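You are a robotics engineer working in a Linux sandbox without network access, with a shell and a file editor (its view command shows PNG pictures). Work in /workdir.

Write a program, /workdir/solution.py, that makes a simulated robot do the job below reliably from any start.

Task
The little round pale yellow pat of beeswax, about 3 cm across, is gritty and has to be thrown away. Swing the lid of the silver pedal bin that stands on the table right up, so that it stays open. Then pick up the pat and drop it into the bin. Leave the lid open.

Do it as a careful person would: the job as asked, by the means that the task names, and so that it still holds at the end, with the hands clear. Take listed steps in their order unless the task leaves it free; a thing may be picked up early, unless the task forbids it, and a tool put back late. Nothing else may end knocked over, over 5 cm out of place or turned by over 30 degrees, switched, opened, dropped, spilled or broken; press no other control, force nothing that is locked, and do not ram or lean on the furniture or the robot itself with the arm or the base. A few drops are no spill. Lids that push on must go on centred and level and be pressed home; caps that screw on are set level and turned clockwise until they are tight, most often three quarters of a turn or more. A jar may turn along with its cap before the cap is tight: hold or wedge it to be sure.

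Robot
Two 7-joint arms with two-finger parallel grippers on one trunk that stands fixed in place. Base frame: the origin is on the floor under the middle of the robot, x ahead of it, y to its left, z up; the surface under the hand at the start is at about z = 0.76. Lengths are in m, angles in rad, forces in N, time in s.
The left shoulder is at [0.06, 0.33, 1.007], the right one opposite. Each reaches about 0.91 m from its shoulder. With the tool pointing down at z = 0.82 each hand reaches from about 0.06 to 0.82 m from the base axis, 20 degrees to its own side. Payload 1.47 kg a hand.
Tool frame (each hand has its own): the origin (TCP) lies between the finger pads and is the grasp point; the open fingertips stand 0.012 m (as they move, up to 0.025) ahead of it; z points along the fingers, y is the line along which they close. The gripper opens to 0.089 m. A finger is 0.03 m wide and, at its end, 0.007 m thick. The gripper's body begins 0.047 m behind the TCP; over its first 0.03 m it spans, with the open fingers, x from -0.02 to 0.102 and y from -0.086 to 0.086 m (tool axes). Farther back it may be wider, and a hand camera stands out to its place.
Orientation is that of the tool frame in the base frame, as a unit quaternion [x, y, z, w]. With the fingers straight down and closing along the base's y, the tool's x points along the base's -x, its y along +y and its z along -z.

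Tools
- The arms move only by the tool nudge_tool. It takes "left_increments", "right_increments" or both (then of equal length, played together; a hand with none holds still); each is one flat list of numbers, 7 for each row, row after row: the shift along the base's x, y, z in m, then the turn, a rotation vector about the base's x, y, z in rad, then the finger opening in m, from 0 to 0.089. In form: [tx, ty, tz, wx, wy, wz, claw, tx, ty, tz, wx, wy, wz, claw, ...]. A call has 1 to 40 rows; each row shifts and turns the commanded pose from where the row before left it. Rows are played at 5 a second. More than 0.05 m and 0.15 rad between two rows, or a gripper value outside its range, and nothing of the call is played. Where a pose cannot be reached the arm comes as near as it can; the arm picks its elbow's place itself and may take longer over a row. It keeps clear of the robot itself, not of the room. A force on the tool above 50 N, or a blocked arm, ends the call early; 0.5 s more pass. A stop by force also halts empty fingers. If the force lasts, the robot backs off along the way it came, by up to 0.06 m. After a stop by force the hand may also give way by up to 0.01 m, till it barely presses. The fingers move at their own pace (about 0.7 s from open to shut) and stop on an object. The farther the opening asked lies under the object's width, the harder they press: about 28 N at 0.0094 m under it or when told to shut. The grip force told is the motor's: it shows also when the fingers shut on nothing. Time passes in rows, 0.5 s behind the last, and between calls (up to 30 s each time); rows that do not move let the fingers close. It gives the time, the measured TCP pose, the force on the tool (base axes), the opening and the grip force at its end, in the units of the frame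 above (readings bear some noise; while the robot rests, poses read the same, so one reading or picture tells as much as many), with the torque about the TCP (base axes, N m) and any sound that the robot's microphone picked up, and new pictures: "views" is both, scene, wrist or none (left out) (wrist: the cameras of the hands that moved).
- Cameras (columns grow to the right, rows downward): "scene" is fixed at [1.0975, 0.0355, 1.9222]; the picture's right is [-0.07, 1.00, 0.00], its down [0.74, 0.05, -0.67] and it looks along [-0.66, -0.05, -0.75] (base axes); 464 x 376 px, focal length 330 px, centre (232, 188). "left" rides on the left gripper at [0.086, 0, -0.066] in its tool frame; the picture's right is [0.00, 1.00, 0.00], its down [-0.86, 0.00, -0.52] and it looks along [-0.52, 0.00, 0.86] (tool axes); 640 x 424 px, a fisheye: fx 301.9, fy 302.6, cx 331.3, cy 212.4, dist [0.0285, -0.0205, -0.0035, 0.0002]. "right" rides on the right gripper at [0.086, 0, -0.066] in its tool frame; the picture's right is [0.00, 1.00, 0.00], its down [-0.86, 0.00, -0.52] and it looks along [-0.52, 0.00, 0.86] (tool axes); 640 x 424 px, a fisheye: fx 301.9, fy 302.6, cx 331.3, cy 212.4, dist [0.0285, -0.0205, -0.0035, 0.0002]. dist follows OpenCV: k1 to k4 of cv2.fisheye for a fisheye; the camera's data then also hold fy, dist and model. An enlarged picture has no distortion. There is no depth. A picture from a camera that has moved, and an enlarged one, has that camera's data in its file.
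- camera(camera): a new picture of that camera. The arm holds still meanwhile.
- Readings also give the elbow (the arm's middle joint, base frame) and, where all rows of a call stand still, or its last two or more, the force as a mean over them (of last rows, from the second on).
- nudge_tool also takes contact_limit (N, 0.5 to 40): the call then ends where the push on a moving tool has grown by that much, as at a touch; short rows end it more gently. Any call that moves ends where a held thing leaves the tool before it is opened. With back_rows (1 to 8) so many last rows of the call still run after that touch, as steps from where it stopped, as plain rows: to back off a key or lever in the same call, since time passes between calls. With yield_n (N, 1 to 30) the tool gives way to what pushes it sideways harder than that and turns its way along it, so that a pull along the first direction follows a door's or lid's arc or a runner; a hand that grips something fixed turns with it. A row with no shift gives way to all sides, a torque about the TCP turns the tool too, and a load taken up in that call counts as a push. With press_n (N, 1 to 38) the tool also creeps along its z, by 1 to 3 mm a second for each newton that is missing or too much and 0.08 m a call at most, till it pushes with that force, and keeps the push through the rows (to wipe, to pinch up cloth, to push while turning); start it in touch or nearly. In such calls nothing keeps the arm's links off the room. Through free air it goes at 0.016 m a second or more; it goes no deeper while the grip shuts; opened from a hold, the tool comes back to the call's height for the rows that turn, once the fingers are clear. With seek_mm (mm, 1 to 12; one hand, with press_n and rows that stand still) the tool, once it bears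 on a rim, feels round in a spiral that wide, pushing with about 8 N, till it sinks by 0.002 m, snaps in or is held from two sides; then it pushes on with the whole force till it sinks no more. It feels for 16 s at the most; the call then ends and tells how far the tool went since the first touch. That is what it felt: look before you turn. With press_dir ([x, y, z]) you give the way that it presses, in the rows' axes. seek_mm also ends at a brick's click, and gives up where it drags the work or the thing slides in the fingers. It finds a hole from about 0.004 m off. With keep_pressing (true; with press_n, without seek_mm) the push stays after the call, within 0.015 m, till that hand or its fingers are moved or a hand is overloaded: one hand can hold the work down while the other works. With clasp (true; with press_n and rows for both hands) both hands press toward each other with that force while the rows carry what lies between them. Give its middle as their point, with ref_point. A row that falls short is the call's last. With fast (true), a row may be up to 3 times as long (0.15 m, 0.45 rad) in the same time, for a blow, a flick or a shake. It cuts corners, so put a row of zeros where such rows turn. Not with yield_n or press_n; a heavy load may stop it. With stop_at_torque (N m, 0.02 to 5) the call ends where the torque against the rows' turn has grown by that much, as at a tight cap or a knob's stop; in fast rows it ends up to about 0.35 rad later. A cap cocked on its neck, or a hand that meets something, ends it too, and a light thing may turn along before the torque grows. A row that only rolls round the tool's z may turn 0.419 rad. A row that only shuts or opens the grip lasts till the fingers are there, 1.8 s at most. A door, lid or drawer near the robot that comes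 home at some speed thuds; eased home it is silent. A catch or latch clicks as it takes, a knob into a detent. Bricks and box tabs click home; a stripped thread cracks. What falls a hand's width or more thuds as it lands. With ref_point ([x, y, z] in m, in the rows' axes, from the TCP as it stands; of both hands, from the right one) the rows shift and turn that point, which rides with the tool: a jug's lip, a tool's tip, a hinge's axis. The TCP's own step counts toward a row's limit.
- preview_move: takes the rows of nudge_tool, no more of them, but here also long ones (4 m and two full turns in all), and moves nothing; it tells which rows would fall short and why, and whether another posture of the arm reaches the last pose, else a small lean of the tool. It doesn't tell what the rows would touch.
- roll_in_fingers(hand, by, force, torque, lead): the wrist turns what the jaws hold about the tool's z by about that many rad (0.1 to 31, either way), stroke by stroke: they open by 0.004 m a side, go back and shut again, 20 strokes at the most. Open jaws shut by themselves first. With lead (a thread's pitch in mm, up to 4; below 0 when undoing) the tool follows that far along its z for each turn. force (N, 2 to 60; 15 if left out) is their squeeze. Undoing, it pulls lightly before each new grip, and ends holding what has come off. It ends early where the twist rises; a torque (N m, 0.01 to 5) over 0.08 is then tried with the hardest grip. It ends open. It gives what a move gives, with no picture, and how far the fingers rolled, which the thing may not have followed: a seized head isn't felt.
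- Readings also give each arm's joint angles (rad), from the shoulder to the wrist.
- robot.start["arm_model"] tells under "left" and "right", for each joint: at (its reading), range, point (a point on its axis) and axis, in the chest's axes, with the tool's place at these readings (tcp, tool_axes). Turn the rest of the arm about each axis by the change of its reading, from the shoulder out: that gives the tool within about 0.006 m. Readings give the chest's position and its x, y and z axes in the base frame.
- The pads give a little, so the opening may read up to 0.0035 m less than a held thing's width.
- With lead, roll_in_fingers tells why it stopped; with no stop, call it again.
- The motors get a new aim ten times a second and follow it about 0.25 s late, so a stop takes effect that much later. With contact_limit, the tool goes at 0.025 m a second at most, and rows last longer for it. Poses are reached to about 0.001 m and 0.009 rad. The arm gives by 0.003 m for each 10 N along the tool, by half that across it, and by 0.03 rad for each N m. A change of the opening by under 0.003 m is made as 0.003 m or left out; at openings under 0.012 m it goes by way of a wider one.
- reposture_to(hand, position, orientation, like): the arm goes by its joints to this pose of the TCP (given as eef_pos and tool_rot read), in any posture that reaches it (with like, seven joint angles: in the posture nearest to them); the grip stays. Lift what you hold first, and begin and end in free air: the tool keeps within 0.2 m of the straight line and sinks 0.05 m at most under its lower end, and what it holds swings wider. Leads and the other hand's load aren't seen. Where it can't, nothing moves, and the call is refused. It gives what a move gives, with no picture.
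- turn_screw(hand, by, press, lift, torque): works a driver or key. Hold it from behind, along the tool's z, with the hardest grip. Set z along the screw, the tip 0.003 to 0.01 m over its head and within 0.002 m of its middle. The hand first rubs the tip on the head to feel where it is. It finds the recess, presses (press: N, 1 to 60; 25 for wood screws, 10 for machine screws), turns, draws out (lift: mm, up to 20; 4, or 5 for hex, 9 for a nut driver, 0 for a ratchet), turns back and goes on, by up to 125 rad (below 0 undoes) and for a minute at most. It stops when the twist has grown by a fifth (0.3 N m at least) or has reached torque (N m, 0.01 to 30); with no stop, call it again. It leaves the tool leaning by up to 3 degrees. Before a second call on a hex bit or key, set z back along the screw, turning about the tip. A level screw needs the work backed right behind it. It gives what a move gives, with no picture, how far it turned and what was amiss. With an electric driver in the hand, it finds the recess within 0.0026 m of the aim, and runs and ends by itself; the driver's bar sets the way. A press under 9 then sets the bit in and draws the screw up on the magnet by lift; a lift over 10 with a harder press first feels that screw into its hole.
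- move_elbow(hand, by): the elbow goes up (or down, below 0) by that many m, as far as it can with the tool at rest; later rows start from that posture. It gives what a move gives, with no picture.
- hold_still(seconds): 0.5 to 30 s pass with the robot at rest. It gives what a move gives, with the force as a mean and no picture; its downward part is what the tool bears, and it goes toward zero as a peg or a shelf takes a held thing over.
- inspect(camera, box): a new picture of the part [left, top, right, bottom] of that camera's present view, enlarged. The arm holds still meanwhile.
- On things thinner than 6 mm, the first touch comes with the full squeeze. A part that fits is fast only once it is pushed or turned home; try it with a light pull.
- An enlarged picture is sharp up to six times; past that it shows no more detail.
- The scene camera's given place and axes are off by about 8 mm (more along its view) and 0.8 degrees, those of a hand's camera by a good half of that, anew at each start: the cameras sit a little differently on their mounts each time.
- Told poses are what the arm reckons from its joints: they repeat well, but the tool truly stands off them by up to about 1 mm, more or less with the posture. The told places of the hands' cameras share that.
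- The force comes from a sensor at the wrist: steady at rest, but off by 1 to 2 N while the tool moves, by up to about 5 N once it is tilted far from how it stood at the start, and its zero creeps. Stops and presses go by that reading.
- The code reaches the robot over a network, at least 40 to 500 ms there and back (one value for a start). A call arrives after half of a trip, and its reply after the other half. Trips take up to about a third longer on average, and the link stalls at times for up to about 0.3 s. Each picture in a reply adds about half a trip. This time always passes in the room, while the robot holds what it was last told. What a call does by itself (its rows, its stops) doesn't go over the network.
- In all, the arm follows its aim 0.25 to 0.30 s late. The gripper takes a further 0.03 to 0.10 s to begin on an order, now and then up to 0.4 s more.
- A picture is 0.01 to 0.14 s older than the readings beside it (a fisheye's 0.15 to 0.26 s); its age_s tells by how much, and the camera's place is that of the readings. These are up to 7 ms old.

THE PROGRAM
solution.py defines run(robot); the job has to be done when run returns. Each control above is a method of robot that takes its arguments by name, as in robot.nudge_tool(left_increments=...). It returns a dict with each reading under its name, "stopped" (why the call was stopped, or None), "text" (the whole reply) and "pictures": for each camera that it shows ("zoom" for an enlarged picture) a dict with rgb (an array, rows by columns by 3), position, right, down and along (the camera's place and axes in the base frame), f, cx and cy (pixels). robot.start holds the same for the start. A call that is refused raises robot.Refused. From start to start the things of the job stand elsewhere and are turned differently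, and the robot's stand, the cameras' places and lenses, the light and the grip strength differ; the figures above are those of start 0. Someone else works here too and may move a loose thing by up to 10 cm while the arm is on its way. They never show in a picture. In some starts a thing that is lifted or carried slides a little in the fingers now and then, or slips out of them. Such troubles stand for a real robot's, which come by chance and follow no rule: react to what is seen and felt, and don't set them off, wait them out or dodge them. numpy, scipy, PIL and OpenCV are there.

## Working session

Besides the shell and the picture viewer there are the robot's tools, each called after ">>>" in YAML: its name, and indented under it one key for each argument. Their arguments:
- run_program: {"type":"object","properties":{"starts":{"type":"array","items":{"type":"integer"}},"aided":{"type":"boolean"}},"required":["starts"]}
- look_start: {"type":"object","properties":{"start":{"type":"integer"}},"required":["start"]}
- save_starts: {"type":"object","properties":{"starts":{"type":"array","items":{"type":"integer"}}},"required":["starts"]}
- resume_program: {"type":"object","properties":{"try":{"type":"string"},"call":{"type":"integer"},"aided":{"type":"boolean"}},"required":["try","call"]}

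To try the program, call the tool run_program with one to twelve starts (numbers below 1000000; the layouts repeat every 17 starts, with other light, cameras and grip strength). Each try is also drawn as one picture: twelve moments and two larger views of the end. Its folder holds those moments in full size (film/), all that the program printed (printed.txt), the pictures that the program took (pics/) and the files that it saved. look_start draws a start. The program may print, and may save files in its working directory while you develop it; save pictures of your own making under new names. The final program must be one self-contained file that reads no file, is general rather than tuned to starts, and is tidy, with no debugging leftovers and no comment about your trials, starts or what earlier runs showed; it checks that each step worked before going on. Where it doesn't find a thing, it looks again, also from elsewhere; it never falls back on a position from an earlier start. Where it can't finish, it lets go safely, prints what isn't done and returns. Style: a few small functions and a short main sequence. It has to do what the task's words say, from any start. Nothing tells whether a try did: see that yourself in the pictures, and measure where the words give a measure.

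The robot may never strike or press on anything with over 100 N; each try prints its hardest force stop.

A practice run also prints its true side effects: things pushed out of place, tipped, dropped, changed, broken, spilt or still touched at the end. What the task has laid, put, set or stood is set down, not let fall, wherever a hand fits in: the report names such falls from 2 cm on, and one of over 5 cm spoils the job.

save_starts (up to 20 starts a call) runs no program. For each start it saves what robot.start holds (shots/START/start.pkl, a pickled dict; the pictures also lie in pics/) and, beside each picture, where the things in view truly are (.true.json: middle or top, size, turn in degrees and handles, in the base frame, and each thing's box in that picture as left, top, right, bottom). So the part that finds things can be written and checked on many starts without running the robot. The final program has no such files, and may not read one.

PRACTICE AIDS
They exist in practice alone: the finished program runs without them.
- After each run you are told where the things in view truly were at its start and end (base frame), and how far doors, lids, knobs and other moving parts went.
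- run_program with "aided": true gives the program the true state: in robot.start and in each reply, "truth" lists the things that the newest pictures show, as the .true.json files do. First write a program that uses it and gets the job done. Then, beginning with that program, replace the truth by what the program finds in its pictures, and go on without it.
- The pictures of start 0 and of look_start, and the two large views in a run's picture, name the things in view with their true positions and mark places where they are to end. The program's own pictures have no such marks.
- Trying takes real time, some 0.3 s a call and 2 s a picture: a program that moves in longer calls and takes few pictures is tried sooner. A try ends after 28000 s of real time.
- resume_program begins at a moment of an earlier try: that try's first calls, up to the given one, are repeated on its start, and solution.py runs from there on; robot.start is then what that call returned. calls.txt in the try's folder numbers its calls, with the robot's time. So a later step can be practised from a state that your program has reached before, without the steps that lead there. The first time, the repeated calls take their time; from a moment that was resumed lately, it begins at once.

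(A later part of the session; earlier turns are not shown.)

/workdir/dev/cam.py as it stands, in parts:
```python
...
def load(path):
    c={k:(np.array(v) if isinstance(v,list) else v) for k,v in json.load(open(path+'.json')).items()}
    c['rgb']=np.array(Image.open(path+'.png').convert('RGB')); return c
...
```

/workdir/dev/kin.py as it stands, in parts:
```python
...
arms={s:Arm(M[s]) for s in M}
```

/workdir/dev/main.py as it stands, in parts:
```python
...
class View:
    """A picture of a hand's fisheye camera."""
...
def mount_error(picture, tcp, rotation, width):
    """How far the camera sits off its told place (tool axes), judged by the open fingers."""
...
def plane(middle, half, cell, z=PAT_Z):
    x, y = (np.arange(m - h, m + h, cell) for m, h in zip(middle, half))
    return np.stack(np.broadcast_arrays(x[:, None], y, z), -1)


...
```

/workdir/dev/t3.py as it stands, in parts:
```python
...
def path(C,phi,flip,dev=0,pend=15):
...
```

```bash
cd /workdir && grep -v TRUE runs/009_start12/printed.txt | cut -c1-260 | head -48; python -c "
import sys; sys.path.insert(0,'dev')
from kin import *
for s in arms: print(s, arms[s].rng.tolist()); print(arms[s].P.round(3).tolist()); print(arms[s].A.round(2).tolist())
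import pickle
for i in range(17):
    d=pickle.load(open(f'shots/{i}/start.pkl','rb')); print(i,d['left_joint angles'],d['right_joint angles'],d['left_eef_pos'])
"
```

```text
   # bin [0.4742, -0.1305, -2.4361] 0.47308 0.7140024
1 2.6 l 5 [0.2399, 0.4608, 1.23] [0.0, 0.0, -0.1] 0.0888 [-1.09, -0.69, 0.2, 1.82, 0.14, 2.0, 2.27] 
2 8.0 r 24 [0.3123, -0.2767, 1.1997] [-0.3, -0.3, 0.3] 0.0888 [0.28, -1.25, -0.12, 2.49, 0.06, 1.18, -0.86] 
3 10.1 r 7 [0.3087, -0.2618, 1.1919] [-0.9, 0.0, -0.1] 0.0888 [0.11, -1.45, -0.04, 2.7, 0.3, 0.99, -0.4] 
   # bin [0.5225, 0.1455, -2.0919] 0.07089162 0.17444168
   # bin [0.4727, -0.132, -2.4259] 0.33979928 0.6587232
10 15.3 r 2 [0.3086, -0.2618, 1.1916] [-0.7, -0.1, -0.1] 0.0 [0.11, -1.45, -0.04, 2.7, 0.3, 0.99, -0.41] 
11 16.3 r 2 [0.3142, -0.2596, 1.1418] [-0.6, 0.0, -0.1] 0.0 [0.11, -1.54, -0.04, 2.87, 0.32, 0.92, -0.43] 
12 20.5 r 10 [0.3465, -0.2307, 1.0856] [-0.4, 0.0, -0.2] 0.0 [0.2, -1.45, 0.06, 3.02, 0.39, 0.65, -0.41] 
13 30.1 r 24 [0.4197, -0.1688, 1.2801] [-0.8, -0.4, -0.1] 0.0 [0.16, -0.89, 0.16, 2.36, 0.37, 0.65, -0.29] 
14 36.8 r 16 [0.5231, -0.0786, 1.3355] [-0.6, -0.4, 0.1] 0.0 [0.1, -0.48, 0.35, 2.13, 0.37, 0.16, -0.22] 
15 41.7 r 24 [0.5526, -0.0537, 1.3354] [-1.2, -0.9, 0.3] 0.0 [0.03, -0.36, 0.44, 2.03, 0.31, 0.13, -0.16] ["stopped in row 22 (right hand): the force on the tool changed by as much as was asked; the commanded pose now lies on the row's line, as far along as "]
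16 43.1 r 4 [0.5073, -0.0931, 1.3346] [-0.5, -0.1, -0.6] 0.0 [0.17, -0.54, 0.29, 2.19, 0.4, 0.18, -0.26] 
18 45.6 r 2 [0.5075, -0.0929, 1.3351] [-0.6, -0.2, -0.2] 0.0888 [0.17, -0.54, 0.29, 2.19, 0.4, 0.18, -0.26] 
19 47.0 r 3 [0.4514, -0.1411, 1.3352] [-0.1, -0.5, -0.4] 0.0888 [0.24, -0.78, 0.17, 2.34, 0.42, 0.28, -0.31] 
   # lid 92.5 0.8428894
22 50.6 r 6 [0.3153, -0.2585, 1.2567] [-0.1, -0.2, 0.0] 0.0888 [0.15, -1.15, -0.03, 2.32, 0.21, 1.22, -0.31] 
23 56.9 r 24 [0.2554, -0.4193, 1.2354] [-0.1, 0.1, -0.1] 0.0888 [0.91, -1.04, -0.4, 1.84, -0.44, 2.09, -2.2] 
24 58.7 r 6 [0.2397, -0.4598, 1.2297] [0.0, -0.2, 0.1] 0.0888 [1.11, -1.07, -0.45, 1.74, -0.55, 2.34, -2.68] 
25 59.7 l 2 [0.2402, 0.4605, 1.2301] [0.2, 0.1, 0.1] 0.0888 [-1.09, -0.69, 0.21, 1.82, 0.14, 2.0, 2.27] 
   # travel [[0.44, 0.29, 1.05, 0.0, 0.0, 0.0]] 0.1672
26 62.9 l 10 [0.4362, 0.2854, 1.0501] [0.0, 0.0, -0.3] 0.0888 [-1.12, -0.67, 0.92, 2.11, 0.52, 1.5, 2.78] 
   # spots [([0.7208, 0.2244], [0.33, 0.03, -0.01, -0.0, 0.17], np.float64(0.5)), ([0.9074, 0.514], [0.27, 0.15, -0.01, -0.01, 0.46], np.float64(3.0)), ([0.8186, 0.791], [0.3, 0.15, -0.22, -0.41, 0.13], np.float64(3.4))]
   # travel [[0.74, 0.29, 0.88, 0.0, -0.0, 1.31]] 0.1589
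29 66.7 l 11 [0.5826, 0.2891, 0.9686] [-0.3, 0.4, -0.1] 0.0888 [-2.14, -1.58, 1.02, 1.7, 1.51, 2.12, 3.06] ['left hand out of reach, approached as far as the arm can: row 6 (row 6: joint 7 at its end (1 is at the shoulder); short by 0.021 m and 0.087 rad)']
the left hand did not get to [0.74 0.29 0.88]
30 67.8 l 2 [0.5825, 0.2892, 0.9683] [-0.1, 0.2, -0.1] 0.0888 [-2.14, -1.58, 1.02, 1.7, 1.5, 2.12, 3.06] 
   # travel [[0.44, 0.29, 1.05, 0.0, 0.0, 0.0]] 0.1597
31 70.0 l 6 [0.4355, 0.2856, 1.0501] [-0.5, 0.1, 0.0] 0.0888 [-1.9, -1.53, 0.78, 2.0, 1.12, 2.24, 2.2] 
   # spots [([0.7212, 0.2247], [0.33, 0.04, -0.0, 0.03, 0.15], np.float64(0.5)), ([0.8067, -0.3817], [0.38, 0.12, -0.22, 0.53, 0.76], np.float64(3.7)), ([0.9142, 0.5156], [0.25, 0.15, -0.09, -0.7, 0.43], np.float64(4.2))]
   # travel [[0.74, 0.29, 0.88, 0.0, -0.0, 1.31]] 0.1587
34 73.8 l 11 [0.5836, 0.2884, 0.9682] [0.2, -0.1, -0.1] 0.0888 [-2.18, -1.64, 0.96, 1.69, 1.57, 2.19, 3.06] ['left hand out of reach, approached as far as the arm can: row 6 (row 6: joint 7 at its end (1 is at the shoulder); short by 0.021 m and 0.087 rad)']
the left hand did not get to [0.74 0.29 0.88]
35 74.9 l 2 [0.5836, 0.2883, 0.9683] [-0.3, 0.0, 0.0] 0.0888 [-2.18, -1.64, 0.96, 1.7, 1.57, 2.19, 3.06] 
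   # travel [[0.44, 0.29, 1.05, 0.0, 0.0, 0.0]] 0.1595
36 77.1 l 6 [0.4356, 0.2865, 1.0499] [-0.1, 0.2, -0.5] 0.0888 [-1.97, -1.6, 0.73, 2.0, 1.17, 2.33, 2.16] 
   # spots [([0.7212, 0.225], [0.32, 0.03, -0.0, 0.04, 0.15], np.float64(0.6)), ([0.8063, -0.3807], [0.37, 0.12, -0.22, 0.59, 0.73], np.float64(3.8)), ([0.8173, 0.7922], [0.31, 0.15, -0.24, -1.0, 0.44], np.float64(5.1))]
   # travel [[0.74, 0.29, 0.88, 0.0, -0.0, 1.31]] 0.1587
39 81.6 l 11 [0.583, 0.2887, 0.969] [0.0, -0.1, -0.1] 0.0888 [-2.18, -1.65, 0.95, 1.7, 1.57, 2.19, 3.06] ['left hand out of reach, approached as far as the arm can: row 6 (row 6: joint 7 at its end (1 is at the shoulder); short by 0.021 m and 0.087 rad)']
the left hand did not get to [0.74 0.29 0.88]
40 83.5 l 2 [0.5828, 0.2887, 0.9678] [0.0, -0.5, 0.1] 0.0888 [-2.18, -1.65, 0.95, 1.7, 1.57, 2.18, 3.06] 
   # travel [[0.44, 0.29, 1.05, 0.0, 0.0, 0.0]] 0.1585
41 85.9 l 6 [0.4369, 0.2861, 1.0506] [0.2, -0.5, -0.2] 0.0888 [-1.99, -1.59, 0.73, 1.98, 1.17, 2.34, 2.15] 
   # spots [([0.7215, 0.2249], [0.32, 0.04, -0.01, 0.04, 0.17], np.float64(0.5)), ([0.909, 0.5118], [0.25, 0.15, -0.13, -0.38, 0.36], np.float64(3.4)), ([0.8065, -0.3808], [0.38, 0.12, -0.21, 0.63, 0.76], np.float64(3.9))]
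   # travel [[0.74, 0.29, 0.88, 0.0, -0.0, 1.31]] 0.1599
44 89.7 l 12 [0.5835, 0.2878, 0.9672] [0.4, -0.2, -0.1] 0.0888 [-2.17, -1.62, 0.98, 1.69, 1.54, 2.16, 3.06] ['left hand out of reach, approached as far as the arm can: row 6 (row 6: joint 7 at its end (1 is at the shoulder); short by 0.005 m and 0.017 rad)']
the left hand did not get to [0.74 0.29 0.88]
45 90.7 l 2 [0.583, 0.288, 0.9675] [-0.4, 0.0, -0.2] 0.0888 [-2.17, -1.62, 0.98, 1.69, 1.54, 2.16, 3.06] 
left [[-3.05433, 3.05433], [-2.02458, 2.05949], [-3.05433, 3.05433], [-0.05236, 3.15905], [-3.05433, 3.05433], [-1.65806, 3.10669], [-3.05433, 3.05433]]
[[0.06, 0.33, 1.007], [0.06, 0.33, 1.007], [0.048, 0.558, 1.19], [0.078, 0.532, 1.225], [0.275, 0.385, 1.476], [0.275, 0.385, 1.476], [0.327, 0.33, 1.379]]
[[0.0, 0.0, -1.0], [1.0, 0.05, 0.0], [0.04, -0.78, -0.63], [0.82, 0.38, -0.42], [-0.57, 0.59, -0.58], [0.72, 0.69, -0.0], [-0.0, 0.0, 1.0]]
right [[-3.05433, 3.05433], [-2.02458, 2.05949], [-3.05433, 3.05433], [-0.05236, 3.15905], [-3.05433, 3.05433], [-1.65806, 3.10669], [-3.05433, 3.05433]]
[[0.06, -0.33, 1.007], [0.06, -0.33, 1.007], [-0.033, -0.494, 1.231], [0.006, -0.476, 1.261], [0.26, -0.366, 1.476], [0.26, -0.366, 1.476], [0.327, -0.33, 1.38]]
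[[0.0, 0.0, 1.0], [-0.87, 0.49, 0.0], [-0.32, -0.56, 0.76], [-0.58, 0.75, 0.31], [0.79, 0.43, 0.44], [-0.48, 0.88, -0.0], [0.0, -0.0, -1.0]]
0 [1.52, -0.895, -0.571, 1.693, -0.539, 2.182, -2.334] [1.054, -0.702, -0.497, 1.73, -0.351, 2.026, -2.639] [0.3273, 0.33, 1.2295]
1 [1.52, -0.894, -0.571, 1.693, -0.541, 2.183, -2.335] [1.054, -0.702, -0.497, 1.73, -0.349, 2.026, -2.639] [0.3272, 0.3306, 1.2293]
2 [1.518, -0.895, -0.571, 1.693, -0.541, 2.182, -2.334] [1.054, -0.702, -0.497, 1.73, -0.349, 2.025, -2.639] [0.3272, 0.3307, 1.2296]
3 [1.52, -0.895, -0.571, 1.693, -0.541, 2.183, -2.335] [1.054, -0.702, -0.497, 1.731, -0.353, 2.026, -2.641] [0.3271, 0.3304, 1.2297]
4 [1.042, -0.698, -0.494, 1.73, -0.346, 2.023, -2.646] [1.054, -0.703, -0.497, 1.73, -0.349, 2.023, -2.641] [0.3269, 0.33, 1.2298]
5 [1.522, -0.897, -0.569, 1.693, -0.541, 2.183, -2.335] [1.054, -0.7, -0.499, 1.731, -0.349, 2.025, -2.641] [0.3272, 0.3303, 1.2296]
6 [1.518, -0.894, -0.569, 1.693, -0.541, 2.183, -2.335] [1.052, -0.7, -0.497, 1.73, -0.351, 2.026, -2.639] [0.3271, 0.33, 1.2295]
7 [1.576, -0.922, -0.569, 1.686, -0.564, 2.21, -2.295] [1.054, -0.702, -0.497, 1.731, -0.351, 2.025, -2.639] [0.3271, 0.3305, 1.2291]
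8 [1.042, -0.696, -0.494, 1.731, -0.344, 2.023, -2.644] [1.052, -0.7, -0.497, 1.731, -0.351, 2.025, -2.639] [0.3269, 0.3297, 1.2289]
9 [1.52, -0.895, -0.569, 1.693, -0.539, 2.183, -2.335] [1.051, -0.702, -0.497, 1.731, -0.349, 2.023, -2.641] [0.327, 0.3299, 1.2295]
10 [1.576, -0.922, -0.569, 1.686, -0.564, 2.21, -2.295] [1.054, -0.702, -0.497, 1.731, -0.351, 2.025, -2.639] [0.3269, 0.33, 1.2296]
11 [1.52, -0.895, -0.571, 1.693, -0.541, 2.183, -2.335] [1.054, -0.702, -0.497, 1.73, -0.351, 2.025, -2.639] [0.3271, 0.3306, 1.2296]
12 [-1.103, -0.717, 0.511, 1.728, 0.368, 2.037, 2.611] [1.054, -0.702, -0.497, 1.731, -0.351, 2.025, -2.639] [0.327, 0.3302, 1.2292]
13 [1.042, -0.696, -0.494, 1.73, -0.344, 2.023, -2.648] [1.054, -0.702, -0.497, 1.731, -0.351, 2.025, -2.639] [0.3271, 0.3304, 1.2297]
14 [1.52, -0.894, -0.571, 1.693, -0.539, 2.183, -2.335] [1.054, -0.7, -0.497, 1.731, -0.349, 2.025, -2.639] [0.3273, 0.3302, 1.2296]
15 [1.52, -0.895, -0.571, 1.693, -0.541, 2.183, -2.335] [1.052, -0.703, -0.499, 1.731, -0.349, 2.023, -2.646] [0.3271, 0.3302, 1.2295]
16 [1.52, -0.895, -0.569, 1.693, -0.541, 2.183, -2.335] [1.054, -0.702, -0.497, 1.73, -0.349, 2.025, -2.639] [0.3271, 0.3304, 1.2295]
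```

```bash
cd /workdir && for s in 0 1 3 11 13; do echo == $s; grep -E "#|stopped|reach|heard|did not" runs/009_start$s/printed.txt | cut -c1-150 | grep -v travel; done
```

```text
== 0
   # bin [0.508, -0.1212, 2.0595] 0.51910126 0.5633467
   # bin [0.5138, -0.1228, 2.0222] 0.16254103 0.7351594
   # bin [0.5113, -0.1232, 2.0095] 0.33169228 0.74887943
15 42.2 l 24 [0.5501, -0.2256, 1.3345] [0.1, 0.4, 0.4] 0.0 [1.05, 0.3, -0.24, 1.34, 0.15, 0.19, -0.09] ["stopped in row 20 (left hand): the force on t
   # lid 94.0 0.8803619
   # spots [([0.7141, 0.1718], [0.34, 0.05, -0.09, 0.03, 0.09], np.float64(0.8)), ([0.7938, 0.7915], [0.18, 0.12, -0.2, -0.48, 0.18], np.float64(3.5))
   # spots [([0.7199, 0.171], [0.36, 0.05, -0.09, -0.07, 0.29], np.float64(0.6))]
   # grasp [0.7199, 0.171, 0.7926, 0.0, -0.0, 0.8727] 0.0313
   # spots [([0.7192, 0.1722], [0.24, 0.04, 0.13, -0.08, 0.38], np.float64(1.6))]
37 79.8 l 14 [0.7192, 0.1717, 0.7983] [0.0, 0.1, -0.1] 0.0308 [2.8, -1.36, -1.81, 1.07, -1.26, 1.47, -1.58] ["stopped in row 8 (left hand): the force 
   # holds 0.0 0.1923
   # spots [([0.7144, 0.1702], [0.35, 0.05, -0.11, 0.03, 0.09], np.float64(0.8)), ([0.7964, 0.7905], [0.18, 0.12, -0.23, -0.49, 0.48], np.float64(3.8)
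   # spots [([0.7195, 0.1695], [0.36, 0.05, -0.1, -0.06, 0.29], np.float64(0.6))]
   # grasp [0.7198, 0.1694, 0.7924, 0.0, -0.0, 1.2654] 0.0337
   # spots [([0.7195, 0.1709], [0.31, 0.04, 0.06, -0.01, 0.37], np.float64(0.7))]
58 110.0 l 14 [0.7198, 0.1696, 0.7939] [-0.1, 0.5, 0.2] 0.0338 [2.81, -1.33, -1.88, 1.07, -1.21, 1.43, -1.2] ["stopped in row 9 (left hand): the force
   # holds 0.0224 0.5154
65 118.5 l 5 [0.5933, 0.1717, 0.9007] [0.0, 0.0, 0.0] 0.0 [2.4, -1.04, -1.64, 1.71, -1.05, 1.44, -0.72] ['heard: thud', 'stopped in row 5 (left hand):
the left hand did not get to [0.56 0.17 0.9 ]
   # spots [([0.6162, 0.162], [0.36, 0.04, -0.14, -0.04, 0.25], np.float64(0.6)), ([0.3108, -0.0176], [0.18, 0.12, -0.67, -0.05, 0.55], np.float64(4.2
   # spots [([0.6225, 0.1594], [0.34, 0.04, 0.0, -0.14, 0.29], np.float64(0.6))]
   # grasp [0.6226, 0.1593, 0.7926, 0.0, -0.0, 0.2182] 0.0306
   # spots [([0.6193, 0.1604], [0.28, 0.03, 0.14, -0.09, 0.39], np.float64(1.3))]
78 141.4 l 14 [0.6231, 0.162, 0.786] [0.2, -0.1, 0.5] 0.0304 [2.5, -1.32, -1.73, 1.64, -1.33, 1.4, -1.97] ["stopped in row 14 (left hand): the force o
   # holds 0.0205 0.3538
   # mouth [0.5113, -0.1322, 2.0095] 0.8012093
   # holds 0.0205 0.4538
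94 166.0 l 2 [0.4894, -0.0966, 1.1123] [0.4, 0.0, 0.0] 0.0505 [2.52, -0.58, -1.43, 1.81, -0.85, 0.91, 0.51] ['heard: thud']
== 1
   # bin [0.5045, -0.0967, -2.8748] 0.5249973 1.0498353
   # bin [0.5055, -0.101, -2.8699] 0.25229836 0.7155006
11 41.0 r 24 [0.6119, -0.0777, 1.3349] [2.8, 1.3, 1.5] 0.0 [0.19, -0.18, 0.26, 1.9, 0.44, 0.12, -0.4] ["stopped in row 21 (right hand): the force on t
   # lid 93.0 0.8978443
   # spots [([0.7681, 0.1745], [0.34, 0.04, -0.02, 0.09, 0.06], np.float64(0.8)), ([0.3573, 0.1031], [0.18, 0.15, -0.46, 0.19, 0.13], np.float64(4.1))
25 69.6 l 12 [0.7808, 0.2425, 0.8856] [-0.1, 0.1, 0.1] 0.0888 [3.06, -1.31, -1.96, 0.42, -1.12, 1.6, -1.56] ['left hand out of reach, approached as fa
   # spots [([0.7708, 0.1734], [0.36, 0.04, 0.0, -0.08, 0.28], np.float64(0.4))]
   # grasp [0.7692, 0.1737, 0.7925, 0.0666, -0.0146, 0.8727] 0.0311
   # spots [([0.7702, 0.1741], [0.34, 0.04, 0.04, -0.01, 0.39], np.float64(0.6))]
33 80.1 l 14 [0.7691, 0.1742, 0.7973] [-0.1, 1.4, 0.3] 0.0308 [2.98, -1.38, -1.94, 0.75, -1.19, 1.41, -1.73] ["stopped in row 7 (left hand): the force
   # holds 0.0 0.1462
   # spots [([0.772, 0.1717], [0.34, 0.04, -0.04, 0.12, 0.09], np.float64(0.8)), ([0.8755, -0.4436], [0.31, 0.12, -0.44, -0.77, 0.31], np.float64(4.1)
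46 101.4 l 12 [0.7843, 0.2391, 0.8874] [-0.5, 0.0, 0.1] 0.0888 [3.04, -1.36, -1.68, 0.44, -1.39, 1.64, -1.53] ['left hand out of reach, approached as 
   # spots [([0.7746, 0.1703], [0.36, 0.04, -0.02, -0.06, 0.28], np.float64(0.3))]
   # grasp [0.7724, 0.1711, 0.7923, 0.0847, -0.0189, 0.48] 0.0345
   # spots [([0.7739, 0.1704], [0.23, 0.03, 0.12, -0.03, 0.35], np.float64(1.7))]
54 111.8 l 14 [0.7727, 0.1708, 0.8019] [-0.2, 0.3, 0.3] 0.0348 [2.96, -1.47, -1.7, 0.74, -1.44, 1.49, -2.1] ["stopped in row 6 (left hand): the force 
   # holds 0.0 0.1
   # spots [([0.7719, 0.1715], [0.34, 0.04, -0.02, 0.11, 0.05], np.float64(0.9)), ([0.8576, 0.7374], [0.29, 0.15, -0.12, -0.02, 0.63], np.float64(3.2)
67 134.8 l 12 [0.7849, 0.2389, 0.8863] [-0.2, 0.6, -0.4] 0.0888 [3.06, -1.36, -1.71, 0.4, -1.37, 1.64, -1.55] ['left hand out of reach, approached as 
   # spots [([0.7748, 0.1701], [0.36, 0.04, -0.02, -0.07, 0.28], np.float64(0.3))]
   # grasp [0.7729, 0.1705, 0.7923, 0.0855, -0.0191, 1.2654] 0.0336
   # spots [([0.7742, 0.1711], [0.37, 0.04, -0.02, -0.01, 0.34], np.float64(0.4))]
75 144.7 l 14 [0.7723, 0.1708, 0.7966] [-0.1, 0.5, -0.2] 0.0336 [2.95, -1.46, -1.73, 0.77, -1.4, 1.46, -1.32] ["stopped in row 7 (left hand): the forc
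   # holds 0.0 0.1231
   # spots [([0.7813, 0.1706], [0.34, 0.04, -0.05, 0.09, 0.07], np.float64(0.8)), ([0.3573, 0.1021], [0.17, 0.15, -0.46, 0.08, 0.07], np.float64(4.1))
88 165.9 l 12 [0.7954, 0.2384, 0.8873] [0.0, 0.6, -0.1] 0.0888 [3.06, -1.38, -1.62, 0.4, -1.46, 1.61, -1.55] ['left hand out of reach, approached as f
the left hand did not get to [0.81 0.24 0.88]
   # spots [([0.7811, 0.1702], [0.34, 0.04, -0.03, 0.11, 0.1], np.float64(0.8)), ([0.8573, 0.7391], [0.3, 0.15, -0.12, 0.13, 0.65], np.float64(3.3)), 
93 176.2 l 12 [0.7921, 0.2378, 0.8887] [-0.1, -0.4, -0.6] 0.0888 [3.06, -1.37, -1.66, 0.41, -1.43, 1.62, -1.56] ['left hand out of reach, approached a
the left hand did not get to [0.81 0.24 0.88]
== 3
   # bin [0.505, -0.1105, 2.0919] 0.52921104 0.47201806
   # bin [0.491, 0.4655, -1.4584] 0.14259857 0.16046381
   # bin [0.5058, -0.1117, 2.0619] 0.3935778 0.6811771
15 41.4 l 24 [0.5507, -0.2121, 1.3355] [-2.4, 4.3, 1.3] 0.0 [0.93, 0.26, -0.12, 1.4, -0.15, 0.18, 0.19] ["stopped in row 21 (left hand): the force on 
   # lid 93.0 0.9249437
   # spots [([0.7176, 0.1237], [0.35, 0.05, -0.21, 0.07, 0.03], np.float64(1.3)), ([0.3231, 0.0865], [0.18, 0.13, -0.21, 0.21, 0.32], np.float64(3.3))
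   # spots [([0.7185, 0.1233], [0.38, 0.06, -0.1, -0.05, 0.29], np.float64(0.7))]
   # grasp [0.7185, 0.1233, 0.7926, 0.0, -0.0, 0.8727] 0.0313
   # spots [([0.7191, 0.1239], [0.31, 0.04, -0.06, -0.09, 0.34], np.float64(0.8))]
37 74.8 l 14 [0.7184, 0.1234, 0.7983] [-0.2, 1.2, -0.1] 0.0312 [2.92, -1.39, -1.79, 0.98, -1.29, 1.49, -1.55] ["stopped in row 7 (left hand): the forc
   # holds 0.0 0.1923
   # spots [([0.7179, 0.1238], [0.36, 0.05, -0.23, 0.06, 0.06], np.float64(1.2)), ([0.3225, 0.0867], [0.18, 0.13, -0.21, 0.18, 0.22], np.float64(3.2))
   # spots [([0.7186, 0.1237], [0.38, 0.06, -0.1, -0.04, 0.29], np.float64(0.8))]
   # grasp [0.7187, 0.1236, 0.7924, 0.0, -0.0, 1.2654] 0.0337
   # spots [([0.7189, 0.124], [0.36, 0.04, -0.12, -0.02, 0.33], np.float64(0.6))]
58 104.9 l 14 [0.7195, 0.1235, 0.7925] [0.1, 1.3, 0.3] 0.0336 [2.93, -1.37, -1.85, 0.97, -1.24, 1.46, -1.16] ["stopped in row 10 (left hand): the forc
   # holds 0.0224 0.5692
   # mouth [0.5088, -0.1177, 2.0619] 0.8435361
   # holds 0.02 0.4385
74 126.3 l 2 [0.485, -0.0833, 1.1131] [-1.9, 2.4, 1.0] 0.0504 [2.45, -0.62, -1.35, 1.85, -0.9, 0.93, 0.55] ['heard: thud']
== 11
   # bin [0.5252, -0.0945, -1.8873] 0.5025894 0.639705
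   # bin [0.5252, -0.092, -1.88] 0.22276187 0.7624848
11 39.8 r 24 [0.5504, 0.0154, 1.3346] [-0.2, -0.1, 0.2] 0.0 [0.98, -0.2, -0.37, 1.81, 0.92, 0.4, -1.05] ["stopped in row 20 (right hand): the force on
   # lid 91.5 0.87514144
   # spots [([0.9275, 0.7519], [0.24, 0.14, -0.14, -0.69, 0.35], np.float64(4.0)), ([0.8551, -0.1192], [0.36, 0.12, -0.6, 0.22, 1.06], np.float64(4.5)
   # spots [([0.7674, 0.1236], [0.38, 0.06, -0.21, 0.02, 0.19], np.float64(1.0)), ([0.8253, -0.2613], [0.44, 0.15, -0.59, 0.06, 0.53], np.float64(3.9)
28 70.7 l 11 [0.7812, 0.1978, 0.8966] [0.1, -0.1, 0.1] 0.0888 [3.06, -1.35, -1.65, 0.48, -1.41, 1.63, -1.52] ['left hand out of reach, approached as f
the left hand did not get to [0.79 0.19 0.88]
   # spots [([0.9286, 0.7524], [0.24, 0.15, -0.16, -0.69, 0.75], np.float64(4.6)), ([0.8523, -0.1174], [0.41, 0.12, -0.59, 0.4, 1.05], np.float64(4.8)
   # spots [([0.7671, 0.1237], [0.38, 0.06, -0.21, 0.03, 0.17], np.float64(1.1)), ([0.8468, -0.1188], [0.35, 0.11, -0.57, -1.02, 1.15], np.float64(6.2
36 85.2 l 11 [0.7821, 0.1988, 0.8967] [-0.1, 0.1, 0.1] 0.0888 [3.06, -1.35, -1.65, 0.48, -1.41, 1.63, -1.52] ['left hand out of reach, approached as f
the left hand did not get to [0.79 0.19 0.88]
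   # spots [([0.9265, 0.7549], [0.22, 0.14, -0.18, -0.62, 0.65], np.float64(4.2)), ([0.8437, -0.0718], [0.41, 0.12, -0.67, 0.54, 0.77], np.float64(4.6
   # spots [([0.7671, 0.1236], [0.38, 0.06, -0.21, 0.01, 0.15], np.float64(1.1)), ([0.8148, -0.258], [0.41, 0.14, -0.64, -1.18, 0.47], np.float64(6.1)
44 100.0 l 11 [0.7847, 0.1929, 0.889] [-0.1, 0.0, 0.2] 0.0888 [3.05, -1.36, -1.64, 0.52, -1.42, 1.6, -1.46] ['left hand out of reach, approached as fa
   # spots [([0.7671, 0.1229], [0.37, 0.05, -0.04, -0.06, 0.28], np.float64(0.5))]
   # grasp [0.7646, 0.1236, 0.7924, 0.1008, -0.0295, 0.7418] 0.0315
   # spots [([0.7683, 0.1233], [0.3, 0.04, 0.05, -0.02, 0.39], np.float64(0.9))]
52 111.0 l 14 [0.7654, 0.1233, 0.7979] [0.0, 1.0, 0.1] 0.0314 [3.02, -1.48, -1.68, 0.74, -1.47, 1.47, -1.78] ["stopped in row 7 (left hand): the force
   # holds 0.0 0.1538
60 121.6 l 5 [0.7644, 0.1237, 0.8608] [0.1, 0.0, -0.2] 0.0318 [3.07, -1.39, -1.66, 0.66, -1.42, 1.56, -1.81] ['left hand out of reach, approached as f
   # spots [([0.8447, -0.0664], [0.4, 0.12, -0.7, 0.34, 0.99], np.float64(4.8)), ([0.9279, 0.7495], [0.22, 0.14, -0.13, -0.92, 0.43], np.float64(4.8))
   # spots [([0.7674, 0.1233], [0.38, 0.06, -0.21, 0.03, 0.15], np.float64(1.1)), ([0.8269, -0.2646], [0.42, 0.15, -0.57, 0.25, 0.69], np.float64(4.1)
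68 136.9 l 11 [0.7788, 0.2009, 0.9059] [0.6, 0.3, 0.6] 0.0888 [3.07, -1.34, -1.62, 0.47, -1.43, 1.66, -1.58] ['left hand out of reach, approached as f
the left hand did not get to [0.79 0.19 0.88]
   # spots [([0.9291, 0.7522], [0.22, 0.15, -0.11, -0.79, 0.45], np.float64(4.5)), ([0.8648, -0.1193], [0.38, 0.12, -0.59, -0.07, 1.14], np.float64(4.
   # spots [([0.7674, 0.1237], [0.38, 0.05, -0.21, 0.01, 0.18], np.float64(1.0)), ([0.8299, -0.2627], [0.42, 0.15, -0.59, 0.03, 0.77], np.float64(4.3)
76 151.3 l 11 [0.782, 0.1977, 0.8966] [0.0, 0.2, -0.5] 0.0888 [3.06, -1.35, -1.66, 0.49, -1.39, 1.62, -1.53] ['left hand out of reach, approached as f
the left hand did not get to [0.79 0.19 0.88]
== 13
   # bin [0.5078, -0.1282, 2.6055] 0.4677812 0.9955064
   # bin [0.5088, -0.1255, 2.6055] 0.2597429 0.6459414
11 40.6 l 24 [0.6068, -0.1749, 1.3354] [0.0, -2.3, -2.0] 0.0 [0.37, 0.34, 0.46, 1.31, -0.22, 0.22, 0.07] ["stopped in row 21 (left hand): the force on
   # lid 93.0 0.92360145
   # spots [([0.7187, 0.2196], [0.31, 0.04, -0.0, 0.0, 0.13], np.float64(0.7)), ([0.8247, -0.4013], [0.42, 0.13, -0.32, -0.26, 0.59], np.float64(3.2))
   # spots [([0.7193, 0.2235], [0.36, 0.05, -0.08, -0.05, 0.3], np.float64(0.5))]
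   # grasp [0.7194, 0.2235, 0.7926, 0.0, -0.0, 0.8727] 0.031
   # spots [([0.7201, 0.2245], [0.3, 0.04, 0.06, -0.01, 0.39], np.float64(0.9))]
33 79.5 l 14 [0.7189, 0.2241, 0.7989] [-0.2, 0.2, -0.1] 0.0308 [2.79, -1.09, -2.24, 1.18, -0.84, 1.23, -1.74] ["stopped in row 7 (left hand): the forc
   # holds 0.0 0.1385
   # spots [([0.7185, 0.2199], [0.32, 0.04, -0.01, -0.0, 0.14], np.float64(0.6)), ([0.8246, -0.4024], [0.37, 0.12, -0.35, -0.38, 0.42], np.float64(3.0
   # spots [([0.7192, 0.2232], [0.36, 0.05, -0.08, -0.04, 0.3], np.float64(0.5))]
   # grasp [0.7193, 0.2232, 0.7924, 0.0, -0.0, 1.2654] 0.0339
   # spots [([0.7198, 0.2242], [0.36, 0.04, -0.01, 0.03, 0.4], np.float64(0.6))]
54 111.8 l 14 [0.7198, 0.2233, 0.7945] [0.0, -0.1, -0.2] 0.0345 [2.81, -1.08, -2.29, 1.19, -0.79, 1.2, -1.36] ["stopped in row 9 (left hand): the forc
   # holds 0.0205 0.5846
   # mouth [0.5238, -0.1255, 2.6055] 0.8215811
   # holds 0.0205 0.4385
70 137.6 l 2 [0.4894, -0.1014, 1.1132] [0.3, -1.6, -2.0] 0.0504 [2.23, 0.31, -1.59, 1.83, 0.49, 0.75, -0.31] ['heard: thud']
```

```bash
cd /workdir && cat > dev/t11.py <<'EOF'
import sys,pickle,numpy as np,cv2
sys.path.insert(0,'dev')
import main as m
m.dbg=lambda *a:None
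from PIL import Image
from scipy import ndimage
from scipy.spatial.transform import Rotation as Rot
def views(run,side='left'):
    start,LOG=pickle.load(open(f'/workdir/runs/{run}/log.pkl','rb'))
    R=Rot.from_quat(start[side+'_tool_rot'])
    mount=m.mount_error(start['pictures'][side],np.array(start[side+'_eef_pos']),R,start[side+'_width'])
    out=[]
    for n,name,r,T in LOG:
        if side in r['pictures']:
            out.append((n,m.View(r['pictures'][side],Rot.from_quat(r[side+'_tool_rot']).apply(mount)),r,T))
    return out
if __name__=='__main__':
    ims=[]
    for run in ['008_start2','009_start0','009_start1','009_start3','009_start11','009_start13']:
        for n,v,r,T in views(run):
            if 0.93<v.position[2]<0.98:
                c=np.array(T['pat of beeswax'][0])
                P=m.plane(c,(0.06,0.06),0.00035)
                col=np.nan_to_num(v.colours(P))
                P2=m.plane(c,(0.06,0.06),0.001)
                colours = np.log(np.nan_to_num(v.colours(P2), nan=128) + 20)
                e=ndimage.gaussian_gradient_magnitude(colours, (1, 1, 0)).max(2)
                e=cv2.resize(np.clip(e/0.04,0,1)*255,col.shape[:2],interpolation=cv2.INTER_NEAREST)
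                ims.append(np.hstack([col,np.dstack([e]*3)])[::-1].astype(np.uint8)); break
    Image.fromarray(np.vstack([np.hstack(ims[k:k+2]) for k in range(0,6,2)])).save('pics/a.png')
EOF
python dev/t11.py; python - <<'EOF'
import pickle,collections
c=collections.defaultdict(list)
for i in range(77):
    d=pickle.load(open(f'/workdir/shots/{i}/start.pkl','rb')); c[(round(d['left_joint angles'][0],1),round(d['right_joint angles'][0],1))].append(i%17)
for k in c: print(k,sorted(c[k]))
EOF
```

```text
(1.5, 1.1) [0, 0, 0, 0, 0, 1, 1, 1, 1, 1, 2, 2, 2, 2, 2, 3, 3, 3, 3, 3, 5, 5, 5, 5, 5, 6, 6, 6, 6, 6, 9, 9, 9, 9, 11, 11, 11, 11, 14, 14, 14, 14, 15, 15, 15, 15, 16, 16, 16, 16]
(1.0, 1.1) [4, 4, 4, 4, 4, 8, 8, 8, 8, 8, 13, 13, 13, 13]
(1.6, 1.1) [7, 7, 7, 7, 7, 10, 10, 10, 10]
(-1.1, 1.1) [12, 12, 12, 12]Traceback (most recent call last):
  File "/workdir/dev/t11.py", line 20, in <module>
    for n,v,r,T in views(run):
                   ~~~~~^^^^^
  File "/workdir/dev/t11.py", line 15, in views
    out.append((n,m.View(r['pictures'][side],Rot.from_quat(r[side+'_tool_rot']).apply(mount)),r,T))
                                                           ~^^^^^^^^^^^^^^^^^^
KeyError: 'left_tool_rot'
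```

View /workdir/pics/a.png

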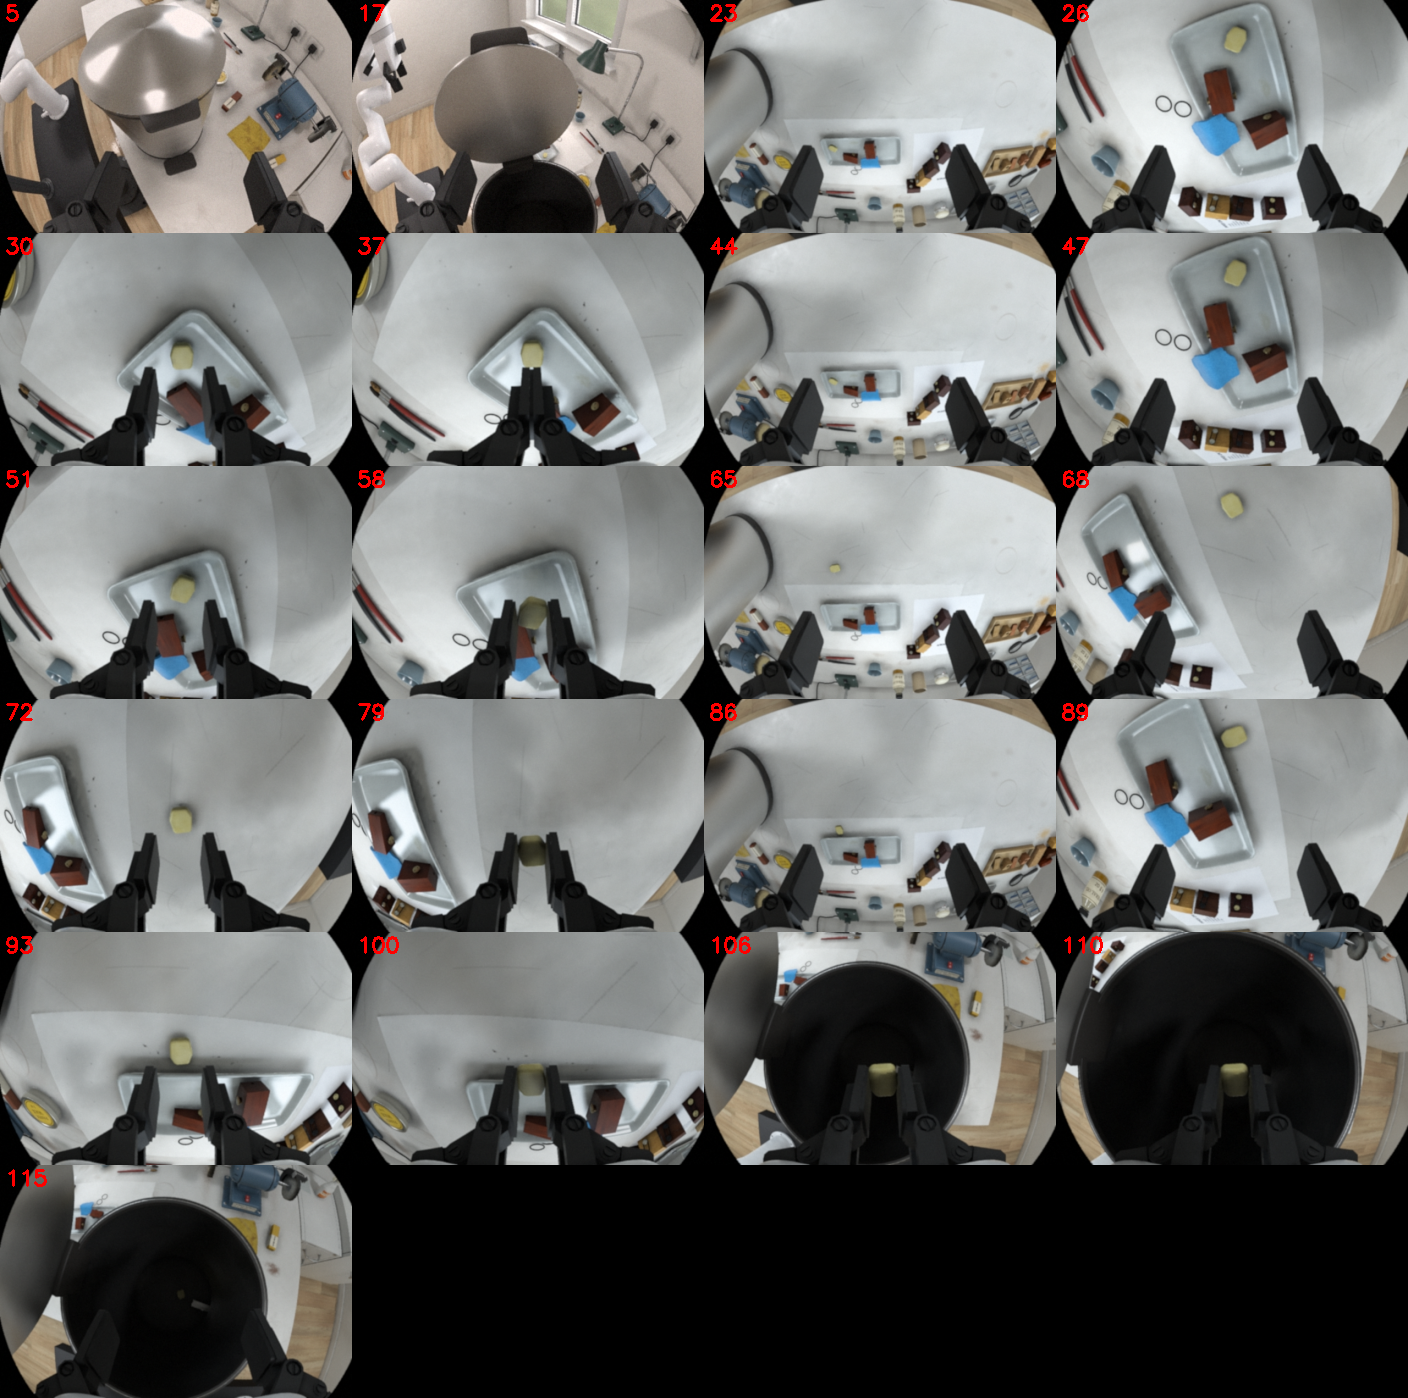

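```bash
cd /workdir && python - <<'EOF'
s=open('dev/t11.py').read()
s=s.replace("""    for n,name,r,T in LOG:
        if side in r['pictures']:
            out.append((n,m.View(r['pictures'][side],Rot.from_quat(r[side+'_tool_rot']).apply(mount)),r,T))""","""    last=start
    for n,name,r,T in LOG:
        if side+'_tool_rot' in r: last=r
        if side in r['pictures']:
            out.append((n,m.View(r['pictures'][side],Rot.from_quat(last[side+'_tool_rot']).apply(mount)),last,T))""")
open('dev/t11.py','w').write(s)
EOF
rm pics/a.png; python dev/t11.py
```

```text
(no output)
```

View /workdir/pics/a.png

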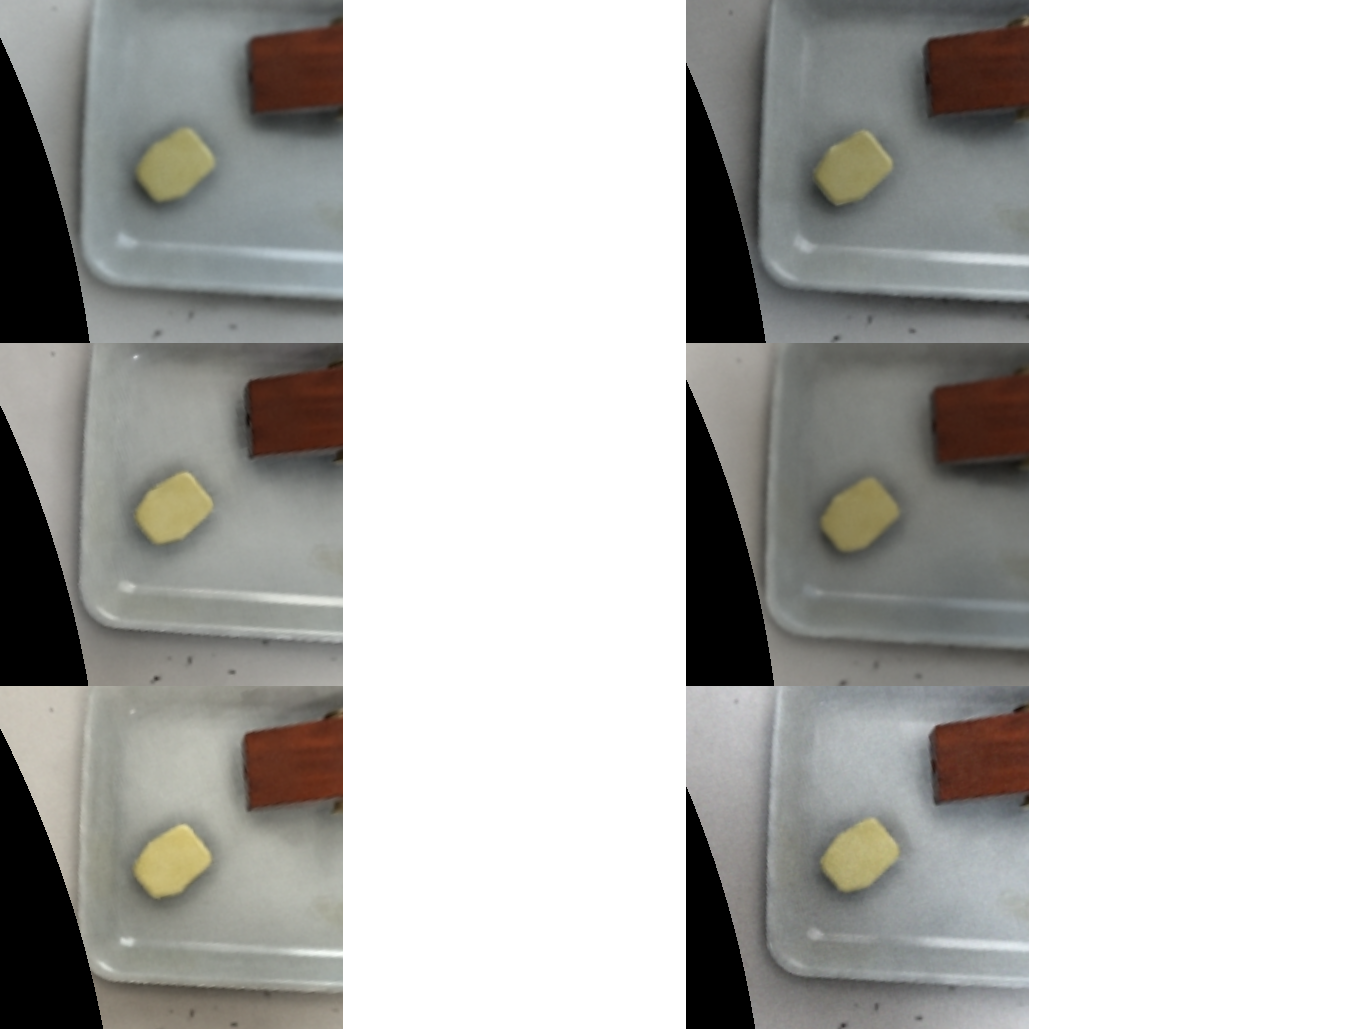

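```bash
cd /workdir && sed -i 's/e=ndimage.gaussian_gradient_magnitude(colours, (1, 1, 0)).max(2)/e=np.max([ndimage.gaussian_gradient_magnitude(colours[...,k], 1) for k in range(3)],0)/' dev/t11.py && python dev/t11.py
```

```text
(no output)
```

View /workdir/pics/a.png

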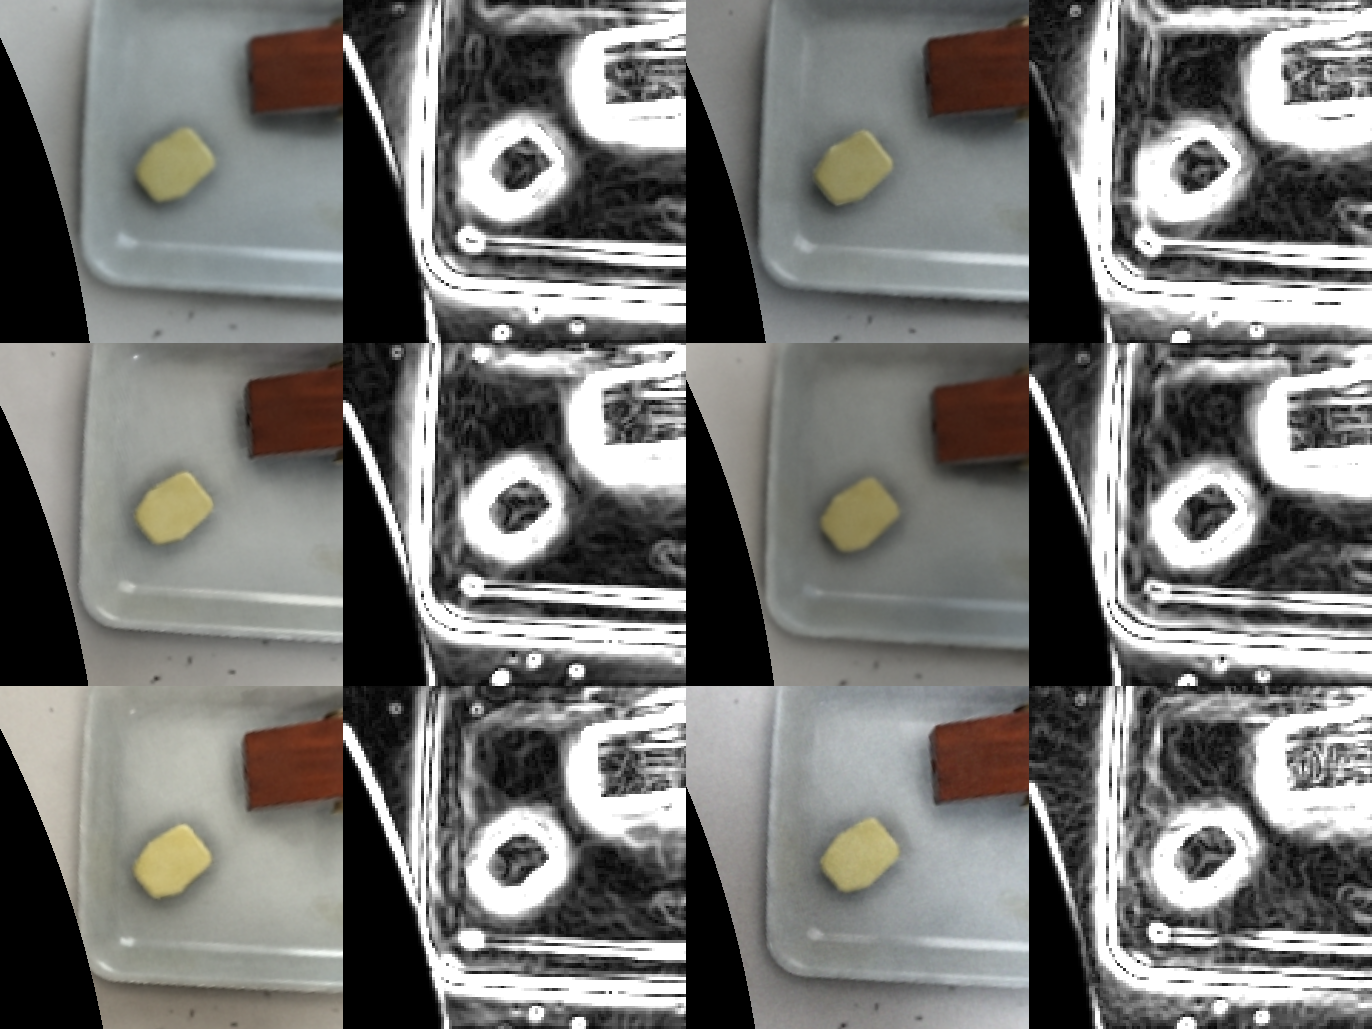

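```bash
cd /workdir && cat > dev/t12.py <<'EOF'
from t11 import *
ims=[]
for run,side in [('009_start0','left'),('009_start3','left'),('009_start12','right'),('009_start1','right')]:
    n,v,r,T=views(run,side)[0]
    ims.append(v.rgb.astype(np.uint8))
row=[]
for run in ['008_start2','009_start0','009_start3','009_start13']:
    n,v,r,T=views(run)[-1]
    c=np.array(T['bin'][0]); print(run,T['pat of beeswax'],v.position.round(3))
    col=np.nan_to_num(v.colours(m.plane(c,(0.16,0.16),0.001,0.792)))[:320,:320]
    p=np.array(T['pat of beeswax'][0])+[0,0,0.004]
    print(v.colours(p[None]), v.colours(p[None]+[[0.03,0,0],[-0.03,0,0],[0,0.03,0]]).round().tolist(), np.median(v.rgb[v.grey > np.percentile(v.grey, 85)], 0))
    row.append(np.clip(col*4,0,255).astype(np.uint8)[::-1])
Image.fromarray(np.vstack([np.hstack(ims[:2]),np.hstack(ims[2:]),np.hstack(row)])).save('pics/a.png')
EOF
rm pics/a.png; PYTHONPATH=dev python dev/t12.py
```

```text
Traceback (most recent call last):
  File "/workdir/dev/t12.py", line 1, in <module>
    from t11 import *
  File "/workdir/dev/t11.py", line 1, in <module>
    import sys,pickle,numpy as np,cv2
ModuleNotFoundError: No module named 'cv2'
```

View /workdir/pics/a.png

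```text
The path /workdir/pics/a.png does not exist. Please provide a valid path.
```

```bash
cd /workdir && python dev/t12.py
```

```text
008_start2 ([0.476, -0.022, 0.788], -154.0, 0) [ 0.491 -0.019  1.275]
[[32.72419  30.724188 20.724188]] [[8.0, 8.0, 7.0], [9.0, 10.0, 8.0], [10.0, 11.0, 10.0]] [165. 165. 163.]
009_start0 ([0.528, -0.152, 0.788], -39.0, 0) [ 0.511 -0.12   1.278]
[[31.511683 29.701525 17.553257]] [[5.0, 5.0, 5.0], [5.0, 6.0, 6.0], [8.0, 7.0, 7.0]] [171. 176. 178.]
009_start3 ([0.498, -0.096, 0.788], -18.0, 0) [ 0.509 -0.106  1.276]
[[37.83843  34.34947  21.575756]] [[10.0, 10.0, 9.0], [11.0, 8.0, 8.0], [11.0, 9.0, 9.0]] [183. 179. 175.]
009_start13 ([0.518, -0.124, 0.788], -61.0, 0) [ 0.509 -0.133  1.279]
[[30.906641 28.08972  17.663641]] [[5.0, 6.0, 5.0], [11.0, 11.0, 9.0], [7.0, 7.0, 7.0]] [171. 169. 170.]
```

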